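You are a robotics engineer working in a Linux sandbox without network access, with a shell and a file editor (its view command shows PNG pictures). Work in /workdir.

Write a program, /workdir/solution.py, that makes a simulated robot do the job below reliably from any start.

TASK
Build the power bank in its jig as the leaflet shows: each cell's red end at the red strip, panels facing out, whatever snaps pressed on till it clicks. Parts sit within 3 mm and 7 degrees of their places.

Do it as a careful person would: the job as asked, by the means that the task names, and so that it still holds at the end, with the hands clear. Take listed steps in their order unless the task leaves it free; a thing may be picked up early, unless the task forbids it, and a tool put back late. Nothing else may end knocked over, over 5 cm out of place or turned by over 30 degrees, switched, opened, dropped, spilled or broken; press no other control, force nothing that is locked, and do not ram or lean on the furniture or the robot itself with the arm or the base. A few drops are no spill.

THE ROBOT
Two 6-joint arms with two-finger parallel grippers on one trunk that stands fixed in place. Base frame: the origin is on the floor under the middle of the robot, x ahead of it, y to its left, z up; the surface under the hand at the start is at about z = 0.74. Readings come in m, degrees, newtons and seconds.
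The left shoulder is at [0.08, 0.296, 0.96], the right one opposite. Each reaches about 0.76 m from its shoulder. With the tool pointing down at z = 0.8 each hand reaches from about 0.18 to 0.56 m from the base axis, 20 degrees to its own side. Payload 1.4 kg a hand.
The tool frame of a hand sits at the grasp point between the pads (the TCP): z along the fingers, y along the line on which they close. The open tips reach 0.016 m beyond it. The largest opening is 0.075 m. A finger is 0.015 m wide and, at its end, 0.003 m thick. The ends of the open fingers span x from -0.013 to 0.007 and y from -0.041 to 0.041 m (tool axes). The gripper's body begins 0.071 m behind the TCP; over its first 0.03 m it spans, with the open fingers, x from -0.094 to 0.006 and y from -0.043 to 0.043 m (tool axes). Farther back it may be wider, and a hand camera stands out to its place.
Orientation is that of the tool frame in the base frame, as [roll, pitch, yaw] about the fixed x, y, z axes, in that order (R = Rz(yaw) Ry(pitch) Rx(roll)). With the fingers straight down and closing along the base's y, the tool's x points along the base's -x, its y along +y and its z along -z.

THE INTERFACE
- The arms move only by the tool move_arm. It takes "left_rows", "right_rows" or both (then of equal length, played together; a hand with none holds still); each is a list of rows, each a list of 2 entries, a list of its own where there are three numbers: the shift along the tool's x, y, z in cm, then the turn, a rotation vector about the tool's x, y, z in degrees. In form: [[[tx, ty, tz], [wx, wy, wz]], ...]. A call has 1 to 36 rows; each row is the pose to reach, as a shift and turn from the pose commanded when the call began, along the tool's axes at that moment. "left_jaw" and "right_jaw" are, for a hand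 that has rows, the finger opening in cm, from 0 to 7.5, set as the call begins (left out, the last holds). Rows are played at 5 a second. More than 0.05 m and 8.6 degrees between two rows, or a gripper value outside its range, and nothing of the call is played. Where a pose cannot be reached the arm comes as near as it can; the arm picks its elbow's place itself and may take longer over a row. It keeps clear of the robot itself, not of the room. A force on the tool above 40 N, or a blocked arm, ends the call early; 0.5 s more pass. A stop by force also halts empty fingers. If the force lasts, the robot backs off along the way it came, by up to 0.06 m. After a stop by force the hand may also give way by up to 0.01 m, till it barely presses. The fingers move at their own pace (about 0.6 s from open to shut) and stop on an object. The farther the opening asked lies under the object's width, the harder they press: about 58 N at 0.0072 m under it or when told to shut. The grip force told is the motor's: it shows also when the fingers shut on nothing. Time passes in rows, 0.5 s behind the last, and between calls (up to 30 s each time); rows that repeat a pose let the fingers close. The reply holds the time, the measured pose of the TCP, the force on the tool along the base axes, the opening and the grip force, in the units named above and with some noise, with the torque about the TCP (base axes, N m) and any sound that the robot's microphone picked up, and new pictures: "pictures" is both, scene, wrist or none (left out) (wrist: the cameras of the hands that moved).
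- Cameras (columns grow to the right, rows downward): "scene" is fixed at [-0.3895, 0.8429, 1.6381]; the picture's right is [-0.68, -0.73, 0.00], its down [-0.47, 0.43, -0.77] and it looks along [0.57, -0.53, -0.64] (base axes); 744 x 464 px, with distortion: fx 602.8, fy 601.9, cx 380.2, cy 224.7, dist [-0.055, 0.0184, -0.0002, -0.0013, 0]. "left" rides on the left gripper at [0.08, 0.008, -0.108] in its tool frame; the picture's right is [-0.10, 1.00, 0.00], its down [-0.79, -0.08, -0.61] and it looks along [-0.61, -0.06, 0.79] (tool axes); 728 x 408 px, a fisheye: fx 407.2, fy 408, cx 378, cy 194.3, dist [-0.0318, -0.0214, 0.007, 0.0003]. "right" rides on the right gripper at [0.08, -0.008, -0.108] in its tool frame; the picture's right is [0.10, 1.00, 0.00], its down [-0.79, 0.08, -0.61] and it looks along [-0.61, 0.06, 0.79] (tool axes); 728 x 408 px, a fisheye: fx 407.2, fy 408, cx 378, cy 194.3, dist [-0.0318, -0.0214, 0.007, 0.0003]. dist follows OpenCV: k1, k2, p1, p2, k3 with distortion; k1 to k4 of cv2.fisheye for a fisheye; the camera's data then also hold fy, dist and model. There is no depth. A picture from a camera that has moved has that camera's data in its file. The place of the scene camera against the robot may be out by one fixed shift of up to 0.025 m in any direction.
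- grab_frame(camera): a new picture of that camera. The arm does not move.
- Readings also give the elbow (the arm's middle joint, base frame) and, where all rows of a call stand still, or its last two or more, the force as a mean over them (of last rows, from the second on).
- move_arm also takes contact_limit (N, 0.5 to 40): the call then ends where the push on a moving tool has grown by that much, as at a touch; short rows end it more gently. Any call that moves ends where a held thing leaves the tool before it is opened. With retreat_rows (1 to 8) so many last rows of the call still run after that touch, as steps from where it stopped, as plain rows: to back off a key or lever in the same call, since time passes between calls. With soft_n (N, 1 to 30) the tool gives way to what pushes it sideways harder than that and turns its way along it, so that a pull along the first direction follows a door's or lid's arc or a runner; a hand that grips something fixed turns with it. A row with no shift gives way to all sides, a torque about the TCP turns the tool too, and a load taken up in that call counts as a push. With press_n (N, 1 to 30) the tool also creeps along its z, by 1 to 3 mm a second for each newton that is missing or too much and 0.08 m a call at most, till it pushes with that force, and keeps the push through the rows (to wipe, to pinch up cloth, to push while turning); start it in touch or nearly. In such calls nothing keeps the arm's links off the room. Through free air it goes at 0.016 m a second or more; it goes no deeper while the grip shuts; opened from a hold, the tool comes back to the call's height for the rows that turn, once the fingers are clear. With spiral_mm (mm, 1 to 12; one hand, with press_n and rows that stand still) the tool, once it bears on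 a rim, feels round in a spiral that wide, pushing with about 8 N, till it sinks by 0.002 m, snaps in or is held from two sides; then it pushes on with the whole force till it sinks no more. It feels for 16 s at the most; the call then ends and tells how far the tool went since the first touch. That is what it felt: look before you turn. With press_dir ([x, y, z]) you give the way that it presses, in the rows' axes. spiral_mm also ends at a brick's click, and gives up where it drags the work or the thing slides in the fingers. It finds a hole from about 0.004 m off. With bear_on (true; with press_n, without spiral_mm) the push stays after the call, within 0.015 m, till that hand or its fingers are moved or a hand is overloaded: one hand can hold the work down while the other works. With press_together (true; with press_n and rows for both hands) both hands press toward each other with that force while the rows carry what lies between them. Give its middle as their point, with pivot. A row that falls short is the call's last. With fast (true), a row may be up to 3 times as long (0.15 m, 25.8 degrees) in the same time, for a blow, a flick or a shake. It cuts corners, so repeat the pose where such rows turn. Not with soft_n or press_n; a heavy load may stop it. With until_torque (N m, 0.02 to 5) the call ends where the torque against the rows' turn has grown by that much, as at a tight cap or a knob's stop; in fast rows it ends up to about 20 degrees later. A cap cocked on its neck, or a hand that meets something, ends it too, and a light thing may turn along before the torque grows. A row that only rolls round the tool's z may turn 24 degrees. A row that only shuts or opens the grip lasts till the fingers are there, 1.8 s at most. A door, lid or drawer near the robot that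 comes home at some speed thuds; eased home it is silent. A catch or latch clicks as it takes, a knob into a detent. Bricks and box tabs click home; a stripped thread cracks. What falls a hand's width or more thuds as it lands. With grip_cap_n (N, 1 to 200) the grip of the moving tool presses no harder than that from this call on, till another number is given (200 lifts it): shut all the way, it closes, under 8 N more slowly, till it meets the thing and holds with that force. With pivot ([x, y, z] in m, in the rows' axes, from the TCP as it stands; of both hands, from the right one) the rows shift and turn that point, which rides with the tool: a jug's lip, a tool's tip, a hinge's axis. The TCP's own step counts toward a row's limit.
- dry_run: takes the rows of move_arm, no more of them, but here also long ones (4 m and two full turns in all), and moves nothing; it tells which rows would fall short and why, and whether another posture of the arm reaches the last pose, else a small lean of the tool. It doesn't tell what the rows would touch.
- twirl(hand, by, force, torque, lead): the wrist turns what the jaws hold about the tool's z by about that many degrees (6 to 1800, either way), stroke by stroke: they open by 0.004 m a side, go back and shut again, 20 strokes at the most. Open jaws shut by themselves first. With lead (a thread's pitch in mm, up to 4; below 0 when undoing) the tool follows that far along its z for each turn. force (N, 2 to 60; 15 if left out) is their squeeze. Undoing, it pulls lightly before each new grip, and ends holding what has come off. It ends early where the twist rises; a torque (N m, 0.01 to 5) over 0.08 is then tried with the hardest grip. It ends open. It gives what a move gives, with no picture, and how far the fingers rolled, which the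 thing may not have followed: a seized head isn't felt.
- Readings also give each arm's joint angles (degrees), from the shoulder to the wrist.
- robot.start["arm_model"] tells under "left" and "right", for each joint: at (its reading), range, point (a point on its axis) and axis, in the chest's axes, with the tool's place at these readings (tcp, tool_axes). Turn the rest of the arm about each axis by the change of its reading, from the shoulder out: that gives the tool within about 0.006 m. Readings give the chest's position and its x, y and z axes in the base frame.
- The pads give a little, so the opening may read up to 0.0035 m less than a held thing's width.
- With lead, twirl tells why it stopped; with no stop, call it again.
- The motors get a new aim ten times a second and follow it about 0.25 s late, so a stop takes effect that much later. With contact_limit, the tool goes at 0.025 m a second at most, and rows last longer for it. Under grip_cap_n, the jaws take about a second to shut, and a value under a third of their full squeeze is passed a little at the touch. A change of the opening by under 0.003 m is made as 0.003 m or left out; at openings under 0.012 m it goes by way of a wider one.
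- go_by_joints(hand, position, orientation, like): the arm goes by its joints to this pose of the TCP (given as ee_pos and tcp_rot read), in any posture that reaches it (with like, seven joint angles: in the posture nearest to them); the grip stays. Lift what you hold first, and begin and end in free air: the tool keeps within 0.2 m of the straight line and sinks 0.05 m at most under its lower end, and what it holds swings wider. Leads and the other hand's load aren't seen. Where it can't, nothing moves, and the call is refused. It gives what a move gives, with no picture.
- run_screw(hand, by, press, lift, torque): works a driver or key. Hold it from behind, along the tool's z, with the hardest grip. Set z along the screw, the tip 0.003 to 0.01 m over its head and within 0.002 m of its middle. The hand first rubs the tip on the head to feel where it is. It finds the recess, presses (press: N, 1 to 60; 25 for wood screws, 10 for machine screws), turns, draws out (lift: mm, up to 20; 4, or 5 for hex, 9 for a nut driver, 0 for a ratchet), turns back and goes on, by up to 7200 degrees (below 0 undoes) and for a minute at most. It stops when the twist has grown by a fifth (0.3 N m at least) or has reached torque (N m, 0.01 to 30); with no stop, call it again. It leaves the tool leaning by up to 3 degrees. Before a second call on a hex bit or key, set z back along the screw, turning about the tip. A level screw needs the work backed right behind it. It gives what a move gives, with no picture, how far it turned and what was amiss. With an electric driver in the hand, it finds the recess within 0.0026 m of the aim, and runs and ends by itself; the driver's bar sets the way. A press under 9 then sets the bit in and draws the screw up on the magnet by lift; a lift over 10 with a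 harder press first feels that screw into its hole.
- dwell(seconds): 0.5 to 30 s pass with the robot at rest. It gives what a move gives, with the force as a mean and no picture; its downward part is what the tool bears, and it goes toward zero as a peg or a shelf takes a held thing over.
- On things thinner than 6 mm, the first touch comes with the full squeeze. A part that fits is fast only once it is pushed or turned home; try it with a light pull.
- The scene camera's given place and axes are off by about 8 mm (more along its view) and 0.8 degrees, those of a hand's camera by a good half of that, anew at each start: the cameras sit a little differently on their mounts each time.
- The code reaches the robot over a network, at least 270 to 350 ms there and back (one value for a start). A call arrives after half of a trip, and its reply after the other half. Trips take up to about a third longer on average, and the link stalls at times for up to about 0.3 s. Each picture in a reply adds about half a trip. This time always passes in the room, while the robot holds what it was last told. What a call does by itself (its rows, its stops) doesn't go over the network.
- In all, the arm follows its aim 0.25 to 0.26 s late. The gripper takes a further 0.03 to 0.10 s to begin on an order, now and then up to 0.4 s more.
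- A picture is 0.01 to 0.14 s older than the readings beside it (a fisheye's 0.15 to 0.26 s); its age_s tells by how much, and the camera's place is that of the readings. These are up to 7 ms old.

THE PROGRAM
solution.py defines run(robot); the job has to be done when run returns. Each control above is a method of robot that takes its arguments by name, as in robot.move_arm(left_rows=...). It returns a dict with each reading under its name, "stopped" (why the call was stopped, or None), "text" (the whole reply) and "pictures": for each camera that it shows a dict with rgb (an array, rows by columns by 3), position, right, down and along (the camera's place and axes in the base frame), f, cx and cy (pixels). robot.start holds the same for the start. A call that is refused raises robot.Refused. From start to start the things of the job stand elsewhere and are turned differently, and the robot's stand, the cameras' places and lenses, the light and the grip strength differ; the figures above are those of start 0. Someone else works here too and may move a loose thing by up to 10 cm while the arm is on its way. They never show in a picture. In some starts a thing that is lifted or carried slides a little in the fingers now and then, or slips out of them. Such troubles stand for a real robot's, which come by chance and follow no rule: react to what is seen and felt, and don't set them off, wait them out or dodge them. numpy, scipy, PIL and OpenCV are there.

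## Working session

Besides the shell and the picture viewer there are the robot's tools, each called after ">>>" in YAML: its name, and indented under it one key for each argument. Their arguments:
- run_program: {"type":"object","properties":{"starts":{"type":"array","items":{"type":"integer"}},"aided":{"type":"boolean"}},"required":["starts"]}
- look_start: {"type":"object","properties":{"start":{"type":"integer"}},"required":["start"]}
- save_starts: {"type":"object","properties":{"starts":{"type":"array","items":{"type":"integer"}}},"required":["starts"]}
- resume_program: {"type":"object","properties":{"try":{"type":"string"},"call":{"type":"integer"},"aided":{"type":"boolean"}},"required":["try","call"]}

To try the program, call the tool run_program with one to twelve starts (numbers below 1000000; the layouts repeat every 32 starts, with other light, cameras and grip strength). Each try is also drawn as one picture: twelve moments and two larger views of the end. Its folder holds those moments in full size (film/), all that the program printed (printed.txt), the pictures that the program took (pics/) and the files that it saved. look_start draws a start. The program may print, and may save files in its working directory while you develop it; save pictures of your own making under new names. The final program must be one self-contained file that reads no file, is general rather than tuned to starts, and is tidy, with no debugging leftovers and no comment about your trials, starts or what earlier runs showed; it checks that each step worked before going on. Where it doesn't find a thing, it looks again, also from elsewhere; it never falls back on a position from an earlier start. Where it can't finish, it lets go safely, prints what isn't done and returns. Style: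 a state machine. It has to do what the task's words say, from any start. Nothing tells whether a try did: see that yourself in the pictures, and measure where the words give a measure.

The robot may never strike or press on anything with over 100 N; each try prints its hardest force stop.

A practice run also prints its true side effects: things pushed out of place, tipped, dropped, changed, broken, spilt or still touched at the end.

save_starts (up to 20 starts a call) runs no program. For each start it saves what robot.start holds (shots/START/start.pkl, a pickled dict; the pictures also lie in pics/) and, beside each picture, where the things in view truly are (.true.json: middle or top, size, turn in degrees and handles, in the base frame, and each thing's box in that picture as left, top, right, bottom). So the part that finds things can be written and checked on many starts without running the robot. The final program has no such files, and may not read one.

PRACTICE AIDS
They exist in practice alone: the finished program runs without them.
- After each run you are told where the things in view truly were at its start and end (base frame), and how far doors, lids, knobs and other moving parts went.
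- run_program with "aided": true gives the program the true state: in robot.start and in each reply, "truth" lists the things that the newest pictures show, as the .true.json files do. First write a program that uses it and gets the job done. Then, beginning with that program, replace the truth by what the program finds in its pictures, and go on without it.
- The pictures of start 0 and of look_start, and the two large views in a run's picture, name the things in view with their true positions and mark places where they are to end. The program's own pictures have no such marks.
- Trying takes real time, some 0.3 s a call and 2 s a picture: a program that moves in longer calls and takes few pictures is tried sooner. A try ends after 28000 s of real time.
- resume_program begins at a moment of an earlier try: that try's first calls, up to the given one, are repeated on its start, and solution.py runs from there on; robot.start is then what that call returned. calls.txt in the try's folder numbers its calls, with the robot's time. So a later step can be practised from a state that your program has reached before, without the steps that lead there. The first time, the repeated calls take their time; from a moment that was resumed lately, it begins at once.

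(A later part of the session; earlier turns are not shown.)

>>> run_program:
  starts: [64,65,66,67,69,70,74,76,77,81,84,86]
  aided: true

```text
start 64: the program ran to its end; ended at 1179 s after 557 calls; force stops 0; side effects: none; picture: runs/034_start64/film.png
truly, at the start (base frame, m): black contact strip middle [0.54, 0.417, 0.757], turned -80.0 degrees; red contact strip middle [0.585, 0.425, 0.757], turned -80.0 degrees; white lamp panel middle [0.316, -0.075, 0.76], turned -101.0 degrees; orange port panel middle [0.307, -0.124, 0.76], turned -101.0 degrees; green circuit board middle [0.294, -0.188, 0.761], turned -101.0 degrees; green cell middle [0.26, 0.55, 0.749], turned 141.0 degrees; green cell middle [0.475, 0.566, 0.754], turned 21.0 degrees; green cell middle [0.459, 0.456, 0.759], turned -91.0 degrees; green cell middle [0.471, 0.381, 0.758], turned -80.0 degrees; green cell middle [0.493, 0.335, 0.759], turned -76.0 degrees; green cell middle [0.274, 0.142, 0.749], turned -65.0 degrees; charge display middle [0.576, -0.205, 0.747], turned 156.0 degrees; yellow cell bar middle [0.367, -0.207, 0.758], turned -101.0 degrees; yellow cell bar middle [0.414, -0.217, 0.758], turned -101.0 degrees; power bank lid middle [0.547, 0.034, 0.762], turned -99.0 degrees; red lamp button middle [0.371, -0.338, 0.753], turned 13.0 degrees
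truly, at the end (base frame, m): orange port panel middle [0.423, -0.014, 0.761], turned -89.0 degrees; power bank lid middle [0.422, 0.089, 0.782], turned -90.0 degrees; red lamp button middle [0.422, 0.168, 0.785], turned 6.0 degrees; cell board middle [0.52, 0.414, 0.747], turned -80.0 degrees; kit board middle [0.347, -0.203, 0.748], turned -101.0 degrees
The power bank is built.

start 65: the program ran to its end; ended at 1088 s after 437 calls; force stops 0; side effects: none; picture: runs/034_start65/film.png
truly, at the start (base frame, m): black contact strip middle [0.533, 0.4, 0.757], turned -90.0 degrees; red contact strip middle [0.579, 0.4, 0.757], turned -90.0 degrees; white lamp panel middle [0.326, -0.162, 0.76], turned -68.0 degrees; orange port panel middle [0.344, -0.209, 0.76], turned -68.0 degrees; green circuit board middle [0.368, -0.269, 0.761], turned -68.0 degrees; green cell middle [0.534, 0.631, 0.749], turned -112.0 degrees; green cell middle [0.459, 0.472, 0.758], turned -90.0 degrees; green cell middle [0.405, 0.424, 0.755], turned 95.0 degrees; green cell middle [0.245, 0.233, 0.749], turned -32.0 degrees; green cell middle [0.459, 0.328, 0.758], turned -90.0 degrees; green cell middle [0.449, 0.242, 0.751], turned -105.0 degrees; charge display middle [0.344, -0.237, 0.755], turned -66.0 degrees; yellow cell bar middle [0.44, -0.246, 0.758], turned -68.0 degrees; yellow cell bar middle [0.484, -0.229, 0.758], turned -68.0 degrees; power bank lid middle [0.615, 0.125, 0.762], turned -94.0 degrees; red lamp button middle [0.36, -0.039, 0.745], turned 41.0 degrees
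truly, at the end (base frame, m): black contact strip middle [0.437, 0.107, 0.758], turned 90.0 degrees; red contact strip middle [0.506, 0.107, 0.758], turned 90.0 degrees; white lamp panel middle [0.326, -0.162, 0.76], turned -68.0 degrees; orange port panel middle [0.344, -0.209, 0.76], turned -68.0 degrees; green circuit board middle [0.368, -0.269, 0.761], turned -68.0 degrees; green cell middle [0.534, 0.631, 0.749], turned -112.0 degrees; green cell middle [0.459, 0.472, 0.758], turned -90.0 degrees; green cell middle [0.405, 0.424, 0.755], turned 95.0 degrees; green cell middle [0.245, 0.233, 0.749], turned -32.0 degrees; green cell middle [0.459, 0.328, 0.758], turned -90.0 degrees; green cell middle [0.449, 0.242, 0.751], turned -105.0 degrees; charge display middle [0.344, -0.237, 0.755], turned -66.0 degrees; yellow cell bar middle [0.44, -0.246, 0.758], turned -68.0 degrees; yellow cell bar middle [0.484, -0.229, 0.758], turned -68.0 degrees; power bank lid middle [0.615, 0.125, 0.762], turned -94.0 degrees; red lamp button middle [0.36, -0.039, 0.745], turned 41.0 degrees
Not done: black strip, cell, cell, cell, cell, cell, cell, circuit board, display, lamp panel, port panel, bar, bar, lid, button

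start 66: the program ran to its end; ended at 1915 s after 905 calls; force stops 0; side effects: none; picture: runs/034_start66/film.png
truly, at the start (base frame, m): black contact strip middle [0.54, 0.352, 0.757], turned -91.0 degrees; red contact strip middle [0.586, 0.351, 0.757], turned -91.0 degrees; white lamp panel middle [0.537, -0.148, 0.76], turned -105.0 degrees; orange port panel middle [0.524, -0.196, 0.76], turned -105.0 degrees; green circuit board middle [0.506, -0.259, 0.761], turned -105.0 degrees; green cell middle [0.494, 0.558, 0.749], turned 0.0 degrees; green cell middle [0.265, 0.402, 0.749], turned 97.0 degrees; green cell middle [0.358, 0.4, 0.749], turned 162.0 degrees; green cell middle [0.49, 0.35, 0.757], turned -122.0 degrees; green cell middle [0.329, 0.306, 0.749], turned 125.0 degrees; green cell middle [0.421, 0.172, 0.749], turned -92.0 degrees; charge display middle [0.543, -0.408, 0.755], turned -7.0 degrees; yellow cell bar middle [0.578, -0.283, 0.758], turned -105.0 degrees; yellow cell bar middle [0.624, -0.296, 0.758], turned -105.0 degrees; power bank lid middle [0.598, 0.048, 0.762], turned -86.0 degrees; red lamp button middle [0.655, -0.328, 0.747], turned 75.0 degrees
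truly, at the end (base frame, m): white lamp panel middle [0.473, 0.143, 0.761], turned -90.0 degrees; orange port panel middle [0.472, -0.064, 0.761], turned -89.0 degrees; power bank lid middle [0.473, 0.039, 0.782], turned -90.0 degrees; red lamp button middle [0.455, 0.098, 0.783], turned 108.0 degrees; cell board middle [0.52, 0.352, 0.747], turned -91.0 degrees
Not done: button

start 67: the program ran to its end; ended at 2175 s after 740 calls; force stops 0; side effects: none; picture: runs/034_start67/film.png
truly, at the start (base frame, m): black contact strip middle [0.483, 0.3, 0.757], turned -90.0 degrees; red contact strip middle [0.529, 0.3, 0.757], turned -90.0 degrees; white lamp panel middle [0.448, -0.23, 0.76], turned -96.0 degrees; orange port panel middle [0.443, -0.28, 0.76], turned -96.0 degrees; green circuit board middle [0.436, -0.344, 0.761], turned -96.0 degrees; green cell middle [0.35, 0.509, 0.749], turned -149.0 degrees; green cell middle [0.306, 0.373, 0.749], turned 71.0 degrees; green cell middle [0.409, 0.324, 0.758], turned -90.0 degrees; green cell middle [0.364, 0.251, 0.756], turned -100.0 degrees; green cell middle [0.409, 0.228, 0.758], turned -90.0 degrees; green cell middle [0.433, 0.177, 0.76], turned 136.0 degrees; charge display middle [0.301, -0.354, 0.747], turned 71.0 degrees; yellow cell bar middle [0.51, -0.357, 0.758], turned -96.0 degrees; yellow cell bar middle [0.558, -0.362, 0.758], turned -96.0 degrees; power bank lid middle [0.591, -0.005, 0.762], turned -90.0 degrees; red lamp button middle [0.53, -0.159, 0.745], turned -11.0 degrees
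truly, at the end (base frame, m): black contact strip middle [0.386, 0.009, 0.758], turned -90.0 degrees; red contact strip middle [0.456, 0.009, 0.758], turned -90.0 degrees; white lamp panel middle [0.448, -0.23, 0.76], turned -96.0 degrees; orange port panel middle [0.443, -0.28, 0.76], turned -96.0 degrees; green circuit board middle [0.42, -0.09, 0.758], turned -90.0 degrees; green cell middle [0.421, -0.047, 0.758], turned -90.0 degrees; green cell middle [0.421, 0.064, 0.758], turned -90.0 degrees; green cell middle [0.421, -0.003, 0.758], turned -90.0 degrees; green cell middle [0.421, 0.041, 0.758], turned 90.0 degrees; green cell middle [0.421, -0.025, 0.758], turned -90.0 degrees; green cell middle [0.421, 0.019, 0.758], turned -90.0 degrees; charge display middle [0.301, -0.354, 0.747], turned 71.0 degrees; yellow cell bar middle [0.51, -0.357, 0.758], turned -96.0 degrees; yellow cell bar middle [0.558, -0.362, 0.758], turned -96.0 degrees; power bank lid middle [0.591, -0.005, 0.762], turned -90.0 degrees; red lamp button middle [0.53, -0.159, 0.745], turned -11.0 degrees
Not done: display, lamp panel, port panel, bar, bar, lid, button

start 69: the program ran to its end; ended at 1384 s after 678 calls; force stops 0; side effects: none; picture: runs/034_start69/film.png
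truly, at the start (base frame, m): black contact strip middle [0.516, 0.381, 0.757], turned -90.0 degrees; red contact strip middle [0.562, 0.38, 0.757], turned -90.0 degrees; white lamp panel middle [0.453, -0.185, 0.76], turned -87.0 degrees; orange port panel middle [0.456, -0.235, 0.76], turned -87.0 degrees; green circuit board middle [0.459, -0.3, 0.761], turned -87.0 degrees; green cell middle [0.455, 0.532, 0.755], turned -13.0 degrees; green cell middle [0.304, 0.356, 0.749], turned 3.0 degrees; green cell middle [0.442, 0.405, 0.758], turned -90.0 degrees; green cell middle [0.395, 0.381, 0.756], turned 108.0 degrees; green cell middle [0.419, 0.264, 0.76], turned 167.0 degrees; green cell middle [0.278, 0.165, 0.749], turned -163.0 degrees; charge display middle [0.354, -0.188, 0.747], turned 150.0 degrees; yellow cell bar middle [0.534, -0.301, 0.758], turned -87.0 degrees; yellow cell bar middle [0.582, -0.299, 0.758], turned -87.0 degrees; power bank lid middle [0.59, 0.09, 0.762], turned -72.0 degrees; red lamp button middle [0.497, -0.406, 0.753], turned 85.0 degrees
truly, at the end (base frame, m): white lamp panel middle [0.421, 0.143, 0.761], turned -90.0 degrees; orange port panel middle [0.422, -0.064, 0.761], turned -89.0 degrees; power bank lid middle [0.422, 0.039, 0.782], turned -89.0 degrees; red lamp button middle [0.421, 0.117, 0.783], turned 111.0 degrees; cell board middle [0.496, 0.381, 0.747], turned -90.0 degrees; kit board middle [0.509, -0.298, 0.748], turned -87.0 degrees
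The power bank is built.

start 70: the program ran to its end; ended at 1370 s after 656 calls; force stops 0; side effects: none; picture: runs/034_start70/film.png
truly, at the start (base frame, m): black contact strip middle [0.586, 0.35, 0.757], turned -92.0 degrees; red contact strip middle [0.632, 0.349, 0.757], turned -92.0 degrees; white lamp panel middle [0.498, -0.176, 0.76], turned -89.0 degrees; orange port panel middle [0.499, -0.226, 0.76], turned -89.0 degrees; green circuit board middle [0.5, -0.291, 0.761], turned -89.0 degrees; green cell middle [0.588, 0.572, 0.749], turned 121.0 degrees; green cell middle [0.515, 0.425, 0.758], turned -92.0 degrees; green cell middle [0.513, 0.377, 0.758], turned -92.0 degrees; green cell middle [0.511, 0.329, 0.758], turned -92.0 degrees; green cell middle [0.543, 0.268, 0.758], turned 135.0 degrees; green cell middle [0.477, 0.19, 0.749], turned 53.0 degrees; charge display middle [0.305, -0.068, 0.747], turned 56.0 degrees; yellow cell bar middle [0.575, -0.294, 0.758], turned -89.0 degrees; yellow cell bar middle [0.623, -0.294, 0.758], turned -89.0 degrees; power bank lid middle [0.719, 0.061, 0.762], turned 86.0 degrees; red lamp button middle [0.592, -0.164, 0.753], turned 152.0 degrees
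truly, at the end (base frame, m): white lamp panel middle [0.521, 0.143, 0.761], turned -90.0 degrees; orange port panel middle [0.521, -0.064, 0.761], turned -89.0 degrees; power bank lid middle [0.521, 0.04, 0.782], turned -90.0 degrees; red lamp button middle [0.522, 0.118, 0.783], turned -180.0 degrees; cell board middle [0.566, 0.351, 0.747], turned -92.0 degrees
The power bank is built.

start 74: the program ran to its end; ended at 1594 s after 774 calls; force stops 0; side effects: none; picture: runs/034_start74/film.png
truly, at the start (base frame, m): black contact strip middle [0.599, 0.318, 0.757], turned -80.0 degrees; red contact strip middle [0.644, 0.326, 0.757], turned -80.0 degrees; white lamp panel middle [0.501, -0.203, 0.76], turned -89.0 degrees; orange port panel middle [0.502, -0.253, 0.76], turned -89.0 degrees; green circuit board middle [0.504, -0.318, 0.761], turned -89.0 degrees; green cell middle [0.471, 0.419, 0.758], turned -101.0 degrees; green cell middle [0.513, 0.376, 0.758], turned -80.0 degrees; green cell middle [0.359, 0.295, 0.749], turned 29.0 degrees; green cell middle [0.53, 0.281, 0.758], turned -80.0 degrees; green cell middle [0.268, 0.085, 0.749], turned 79.0 degrees; green cell middle [0.587, 0.197, 0.757], turned -156.0 degrees; charge display middle [0.47, -0.401, 0.755], turned 26.0 degrees; yellow cell bar middle [0.579, -0.322, 0.758], turned -89.0 degrees; yellow cell bar middle [0.627, -0.321, 0.758], turned -89.0 degrees; power bank lid middle [0.623, -0.042, 0.762], turned 87.0 degrees; red lamp button middle [0.592, -0.53, 0.745], turned -7.0 degrees
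truly, at the end (base frame, m): black contact strip middle [0.436, 0.007, 0.758], turned 90.0 degrees; red contact strip middle [0.506, 0.008, 0.758], turned -90.0 degrees; white lamp panel middle [0.471, 0.092, 0.761], turned 90.0 degrees; orange port panel middle [0.472, -0.114, 0.761], turned -90.0 degrees; green circuit board middle [0.471, -0.091, 0.758], turned -90.0 degrees; green cell middle [0.471, 0.063, 0.758], turned -90.0 degrees; green cell middle [0.472, -0.026, 0.758], turned -90.0 degrees; green cell middle [0.471, 0.041, 0.758], turned -90.0 degrees; green cell middle [0.472, 0.018, 0.758], turned -90.0 degrees; green cell middle [0.472, -0.048, 0.758], turned -90.0 degrees; green cell middle [0.472, -0.004, 0.758], turned -90.0 degrees; charge display middle [0.471, -0.082, 0.764], turned 90.0 degrees; yellow cell bar middle [0.456, 0.007, 0.77], turned -90.0 degrees; yellow cell bar middle [0.488, 0.007, 0.77], turned -89.0 degrees; power bank lid middle [0.472, -0.011, 0.782], turned -89.0 degrees; red lamp button middle [0.471, 0.067, 0.783], turned 19.0 degrees
The power bank is built.

start 76: the program ran to its end; ended at 1172 s after 557 calls; force stops 0; side effects: none; picture: runs/034_start76/film.png
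truly, at the start (base frame, m): black contact strip middle [0.567, 0.376, 0.757], turned -91.0 degrees; red contact strip middle [0.613, 0.375, 0.757], turned -91.0 degrees; white lamp panel middle [0.468, -0.109, 0.76], turned -82.0 degrees; orange port panel middle [0.475, -0.158, 0.76], turned -82.0 degrees; green circuit board middle [0.485, -0.223, 0.761], turned -82.0 degrees; green cell middle [0.355, 0.515, 0.749], turned -12.0 degrees; green cell middle [0.424, 0.448, 0.753], turned -89.0 degrees; green cell middle [0.485, 0.371, 0.757], turned 180.0 degrees; green cell middle [0.306, 0.344, 0.749], turned 9.0 degrees; green cell middle [0.493, 0.305, 0.758], turned -91.0 degrees; green cell middle [0.551, 0.262, 0.757], turned 100.0 degrees; charge display middle [0.558, -0.341, 0.755], turned -109.0 degrees; yellow cell bar middle [0.56, -0.217, 0.758], turned -82.0 degrees; yellow cell bar middle [0.607, -0.209, 0.758], turned -82.0 degrees; power bank lid middle [0.619, 0.078, 0.762], turned -89.0 degrees; red lamp button middle [0.305, -0.232, 0.745], turned 92.0 degrees
truly, at the end (base frame, m): white lamp panel middle [0.473, 0.193, 0.761], turned -90.0 degrees; orange port panel middle [0.473, -0.013, 0.761], turned -90.0 degrees; power bank lid middle [0.473, 0.09, 0.782], turned -91.0 degrees; red lamp button middle [0.473, 0.168, 0.783], turned -163.0 degrees; cell board middle [0.547, 0.376, 0.747], turned -91.0 degrees
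The power bank is built.

start 77: the program ran to its end; ended at 1162 s after 585 calls; force stops 0; side effects: none; picture: runs/034_start77/film.png
truly, at the start (base frame, m): black contact strip middle [0.596, 0.331, 0.757], turned -92.0 degrees; red contact strip middle [0.642, 0.329, 0.757], turned -92.0 degrees; white lamp panel middle [0.38, -0.184, 0.76], turned -85.0 degrees; orange port panel middle [0.384, -0.233, 0.76], turned -85.0 degrees; green circuit board middle [0.39, -0.298, 0.761], turned -85.0 degrees; green cell middle [0.427, 0.509, 0.749], turned 97.0 degrees; green cell middle [0.38, 0.314, 0.749], turned 48.0 degrees; green cell middle [0.523, 0.357, 0.758], turned -92.0 degrees; green cell middle [0.465, 0.29, 0.755], turned 49.0 degrees; green cell middle [0.52, 0.261, 0.758], turned -92.0 degrees; green cell middle [0.568, 0.218, 0.758], turned -75.0 degrees; charge display middle [0.622, -0.358, 0.747], turned -66.0 degrees; yellow cell bar middle [0.465, -0.297, 0.758], turned -85.0 degrees; yellow cell bar middle [0.513, -0.293, 0.758], turned -85.0 degrees; power bank lid middle [0.6, 0.019, 0.762], turned -96.0 degrees; red lamp button middle [0.646, -0.16, 0.745], turned 73.0 degrees
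truly, at the end (base frame, m): black contact strip middle [0.438, 0.01, 0.758], turned 90.0 degrees; red contact strip middle [0.508, 0.009, 0.758], turned 90.0 degrees; white lamp panel middle [0.473, 0.095, 0.761], turned -90.0 degrees; orange port panel middle [0.472, -0.113, 0.761], turned -90.0 degrees; green circuit board middle [0.472, -0.088, 0.758], turned -90.0 degrees; green cell middle [0.473, 0.064, 0.758], turned -90.0 degrees; green cell middle [0.473, 0.042, 0.758], turned -90.0 degrees; green cell middle [0.473, 0.02, 0.758], turned -90.0 degrees; green cell middle [0.473, -0.024, 0.758], turned 90.0 degrees; green cell middle [0.473, -0.002, 0.758], turned -90.0 degrees; green cell middle [0.473, -0.047, 0.758], turned -90.0 degrees; charge display middle [0.472, -0.079, 0.764], turned 90.0 degrees; yellow cell bar middle [0.457, 0.009, 0.77], turned -90.0 degrees; yellow cell bar middle [0.489, 0.009, 0.77], turned 90.0 degrees; power bank lid middle [0.473, -0.009, 0.782], turned -90.0 degrees; red lamp button middle [0.473, 0.069, 0.783], turned 63.0 degrees
The power bank is built.

start 81: the program ran to its end; ended at 629 s after 314 calls; force stops 0; side effects: none; picture: runs/034_start81/film.png
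truly, at the start (base frame, m): black contact strip middle [0.533, 0.3, 0.757], turned -90.0 degrees; red contact strip middle [0.579, 0.3, 0.757], turned -90.0 degrees; white lamp panel middle [0.472, -0.193, 0.76], turned -90.0 degrees; orange port panel middle [0.472, -0.243, 0.76], turned -90.0 degrees; green circuit board middle [0.472, -0.308, 0.761], turned -90.0 degrees; green cell middle [0.383, 0.512, 0.749], turned 155.0 degrees; green cell middle [0.292, 0.265, 0.749], turned 33.0 degrees; green cell middle [0.449, 0.343, 0.757], turned -89.0 degrees; green cell middle [0.362, 0.322, 0.749], turned -43.0 degrees; green cell middle [0.459, 0.228, 0.758], turned -90.0 degrees; green cell middle [0.446, 0.132, 0.752], turned -119.0 degrees; charge display middle [0.337, -0.338, 0.747], turned -177.0 degrees; yellow cell bar middle [0.547, -0.314, 0.758], turned -90.0 degrees; yellow cell bar middle [0.595, -0.314, 0.758], turned -90.0 degrees; power bank lid middle [0.625, -0.034, 0.762], turned 88.0 degrees; red lamp button middle [0.294, -0.25, 0.745], turned 168.0 degrees
truly, at the end (base frame, m): black contact strip middle [0.298, -0.009, 0.749], turned 90.0 degrees; red contact strip middle [0.508, 0.008, 0.758], turned 90.0 degrees; white lamp panel middle [0.472, -0.193, 0.76], turned -90.0 degrees; orange port panel middle [0.472, -0.243, 0.76], turned -90.0 degrees; green circuit board middle [0.472, -0.308, 0.761], turned -90.0 degrees; green cell middle [0.383, 0.512, 0.749], turned 155.0 degrees; green cell middle [0.292, 0.265, 0.749], turned 33.0 degrees; green cell middle [0.449, 0.342, 0.757], turned -89.0 degrees; green cell middle [0.362, 0.322, 0.749], turned -43.0 degrees; green cell middle [0.459, 0.228, 0.758], turned -90.0 degrees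; green cell middle [0.446, 0.132, 0.752], turned -119.0 degrees; charge display middle [0.337, -0.338, 0.747], turned -177.0 degrees; yellow cell bar middle [0.547, -0.314, 0.758], turned -90.0 degrees; yellow cell bar middle [0.595, -0.314, 0.758], turned -90.0 degrees; power bank lid middle [0.625, -0.034, 0.762], turned 88.0 degrees; red lamp button middle [0.294, -0.25, 0.745], turned 168.0 degrees
Not done: black strip, cell, cell, cell, cell, cell, cell, circuit board, display, lamp panel, port panel, bar, bar, lid, button

start 84: the program ran to its end; ended at 1280 s after 624 calls; force stops 0; side effects: none; picture: runs/034_start84/film.png
truly, at the start (base frame, m): black contact strip middle [0.583, 0.4, 0.757], turned -90.0 degrees; red contact strip middle [0.629, 0.4, 0.757], turned -90.0 degrees; white lamp panel middle [0.509, -0.1, 0.76], turned -90.0 degrees; orange port panel middle [0.509, -0.15, 0.76], turned -90.0 degrees; green circuit board middle [0.509, -0.215, 0.761], turned -90.0 degrees; green cell middle [0.49, 0.606, 0.749], turned -73.0 degrees; green cell middle [0.509, 0.472, 0.758], turned -90.0 degrees; green cell middle [0.369, 0.354, 0.749], turned -26.0 degrees; green cell middle [0.509, 0.376, 0.758], turned -90.0 degrees; green cell middle [0.32, 0.24, 0.749], turned 15.0 degrees; green cell middle [0.411, 0.225, 0.749], turned 44.0 degrees; charge display middle [0.396, -0.189, 0.747], turned -112.0 degrees; yellow cell bar middle [0.584, -0.22, 0.758], turned -90.0 degrees; yellow cell bar middle [0.632, -0.22, 0.758], turned -90.0 degrees; power bank lid middle [0.662, 0.082, 0.762], turned -116.0 degrees; red lamp button middle [0.483, -0.412, 0.745], turned 77.0 degrees
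truly, at the end (base frame, m): white lamp panel middle [0.521, 0.194, 0.761], turned -90.0 degrees; orange port panel middle [0.521, -0.012, 0.761], turned -90.0 degrees; power bank lid middle [0.521, 0.091, 0.782], turned -90.0 degrees; red lamp button middle [0.521, 0.169, 0.783], turned 69.0 degrees; cell board middle [0.562, 0.4, 0.747], turned -90.0 degrees
The power bank is built.

start 86: the program ran to its end; ended at 590 s after 283 calls; force stops 0; side effects: none; picture: runs/034_start86/film.png
truly, at the start (base frame, m): black contact strip middle [0.553, 0.294, 0.757], turned -88.0 degrees; red contact strip middle [0.599, 0.295, 0.757], turned -88.0 degrees; white lamp panel middle [0.415, -0.274, 0.76], turned -110.0 degrees; orange port panel middle [0.398, -0.321, 0.76], turned -110.0 degrees; green circuit board middle [0.377, -0.383, 0.761], turned -110.0 degrees; green cell middle [0.269, 0.297, 0.749], turned -157.0 degrees; green cell middle [0.477, 0.363, 0.758], turned -88.0 degrees; green cell middle [0.478, 0.315, 0.758], turned -88.0 degrees; green cell middle [0.48, 0.267, 0.758], turned -88.0 degrees; green cell middle [0.467, 0.22, 0.759], turned 94.0 degrees; green cell middle [0.308, -0.057, 0.749], turned 98.0 degrees; charge display middle [0.661, -0.423, 0.747], turned -26.0 degrees; yellow cell bar middle [0.446, -0.412, 0.758], turned -110.0 degrees; yellow cell bar middle [0.491, -0.429, 0.758], turned -110.0 degrees; power bank lid middle [0.599, -0.015, 0.762], turned -98.0 degrees; red lamp button middle [0.557, -0.187, 0.745], turned 2.0 degrees
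truly, at the end (base frame, m): black contact strip middle [0.553, 0.294, 0.757], turned -88.0 degrees; red contact strip middle [0.297, 0.107, 0.749], turned -90.0 degrees; white lamp panel middle [0.415, -0.274, 0.76], turned -110.0 degrees; orange port panel middle [0.398, -0.321, 0.76], turned -110.0 degrees; green circuit board middle [0.377, -0.383, 0.761], turned -110.0 degrees; green cell middle [0.269, 0.297, 0.749], turned -157.0 degrees; green cell middle [0.477, 0.363, 0.758], turned -88.0 degrees; green cell middle [0.308, -0.057, 0.749], turned 98.0 degrees; charge display middle [0.661, -0.423, 0.747], turned -26.0 degrees; yellow cell bar middle [0.446, -0.412, 0.758], turned -110.0 degrees; yellow cell bar middle [0.491, -0.429, 0.758], turned -110.0 degrees; power bank lid middle [0.599, -0.015, 0.762], turned -98.0 degrees; red lamp button middle [0.557, -0.187, 0.745], turned 2.0 degrees; kit board middle [0.426, -0.405, 0.748], turned -110.0 degrees; cell board middle [0.533, 0.293, 0.747], turned -88.0 degrees
Not done: red strip, black strip, cell, cell, cell, cell, cell, cell, circuit board, display, lamp panel, port panel, bar, bar, lid, button
```

```bash
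cd /workdir; ls runs | tail -15; python3 tt.py 034_start65 | cut -c1-260 | head -80
```

```text
033_start2
033_start22
033_start6
034_start64
034_start65
034_start66
034_start67
034_start69
034_start70
034_start74
034_start76
034_start77
034_start81
034_start84
034_start86
== 034_start65
[24] overview 469.6 89.9 740.0 trays 2 missing [] 38s
[26]red_str l c0.6 r5 p0: -1.1,-4.4,8.8/8.6 ~6~1.2,-1.5,4.0/3.0 IN see0.63[0.8 -0.2 1.9] done t=125
[54]black_s l c0.5 r0 p0: [66] !! stopped in row 29 (left hand): the held thing left the tool; the commanded pose is now the measured one
[66] ** HALTED stopped in row 29 (left hand): the held thing left the tool; the commanded pose is now the measured one
[67] ** recover -> search setbacks 2.0
[126] ** search -> plan setbacks 2.0
[126] ** plan -> search setbacks 3.0
[180] ** search -> plan setbacks 3.0
[180] ** plan -> draw_near setbacks 3.0 true 437 107 758 y90 t0 
[180] ** draw_near -> search setbacks 4.0
[182] !! left hand out of reach, approached as far as the arm can: row 21 (row 21: the arm would meet the robot's body; short by 0.006 m and 4.0 degre
[182] ** HALTED a pose is out of reach
[185] !! left hand out of reach, approached as far as the arm can: row 2 (row 2: the arm would meet the robot's body; short by 0.016 m and 1.0 degrees
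[185] ** HALTED a pose is out of reach
[188] !! left hand out of reach, approached as far as the arm can: row 2 (row 2: the arm would meet the robot's body; short by 0.004 m and 4.0 degrees
[188] ** HALTED a pose is out of reach
[191] !! left hand out of reach, approached as far as the arm can: row 2 (row 2: the arm would meet the robot's body; short by 0.013 m and 5.0 degrees
[191] ** HALTED a pose is out of reach
[194] !! left hand out of reach, approached as far as the arm can: row 2 (row 2: the arm would meet the robot's body; short by 0.001 m and 4.0 degrees
[194] ** HALTED a pose is out of reach
[197] !! left hand out of reach, approached as far as the arm can: row 2 (row 2: the arm would meet the robot's body; short by 0.004 m and 4.0 degrees
[197] ** HALTED a pose is out of reach
[200] !! left hand out of reach, approached as far as the arm can: row 2 (row 2: the arm would meet the robot's body; short by 0.008 m and 4.0 degrees
[200] ** HALTED a pose is out of reach
[203] !! left hand out of reach, approached as far as the arm can: row 2 (row 2: the arm would meet the robot's body; short by 0.007 m and 3.0 degrees
[203] ** HALTED a pose is out of reach
[204] ** HALTED it found no way there; nothing moved
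[205] !! left hand out of reach, approached as far as the arm can: row 2 (row 2: the arm would meet the robot's body; short by 0.008 m and 4.0 degrees
[205] ** HALTED a pose is out of reach
[244] ** search -> plan setbacks 4.0
[244] ** plan -> search setbacks 5.0
[250] !! left hand out of reach, approached as far as the arm can: row 3 (row 3: the arm would meet the robot's body; short by 0.004 m and 5.0 degrees
[250] ** HALTED a pose is out of reach
[301] ** search -> plan setbacks 5.0
[301] ** plan -> search setbacks 6.0
[316] ** search -> plan setbacks 6.0
[316] ** plan -> draw_near setbacks 6.0 true 437 107 758 y90 t0 
[316] ** draw_near -> search setbacks 7.0
[317] !! left hand out of reach, approached as far as the arm can: row 16 (row 16: the arm would meet the robot's body; short by 0.009 m and 3.0 degre
[317] ** HALTED a pose is out of reach
[320] !! left hand out of reach, approached as far as the arm can: row 3 (row 3: the arm would meet the robot's body; short by 0.016 m and 1.0 degrees
[320] ** HALTED a pose is out of reach
[323] !! left hand out of reach, approached as far as the arm can: row 2 (row 2: the arm would meet the robot's body; short by 0.004 m and 6.0 degrees
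[323] ** HALTED a pose is out of reach
[324] ** HALTED it found no way there; nothing moved
[325] !! left hand out of reach, approached as far as the arm can: row 2 (row 2: the arm would meet the robot's body; short by 0.016 m and 7.0 degrees
[325] ** HALTED a pose is out of reach
[326] ** HALTED it found no way there; nothing moved
[327] !! left hand out of reach, approached as far as the arm can: row 2 (row 2: the arm would meet the robot's body; short by 0.006 m and 7.0 degrees
[327] ** HALTED a pose is out of reach
[328] ** HALTED it found no way there; nothing moved
[375] ** search -> plan setbacks 7.0
[375] ** plan -> search setbacks 8.0
[381] !! left hand out of reach, approached as far as the arm can: row 4 (row 4: the arm would meet the robot's body; short by 0.004 m and 4.0 degrees
[381] ** HALTED a pose is out of reach
[432] ** search -> plan setbacks 8.0
[432] ** plan -> give_up setbacks 9.0
[432] ** give_up -> finish setbacks 9.0
```

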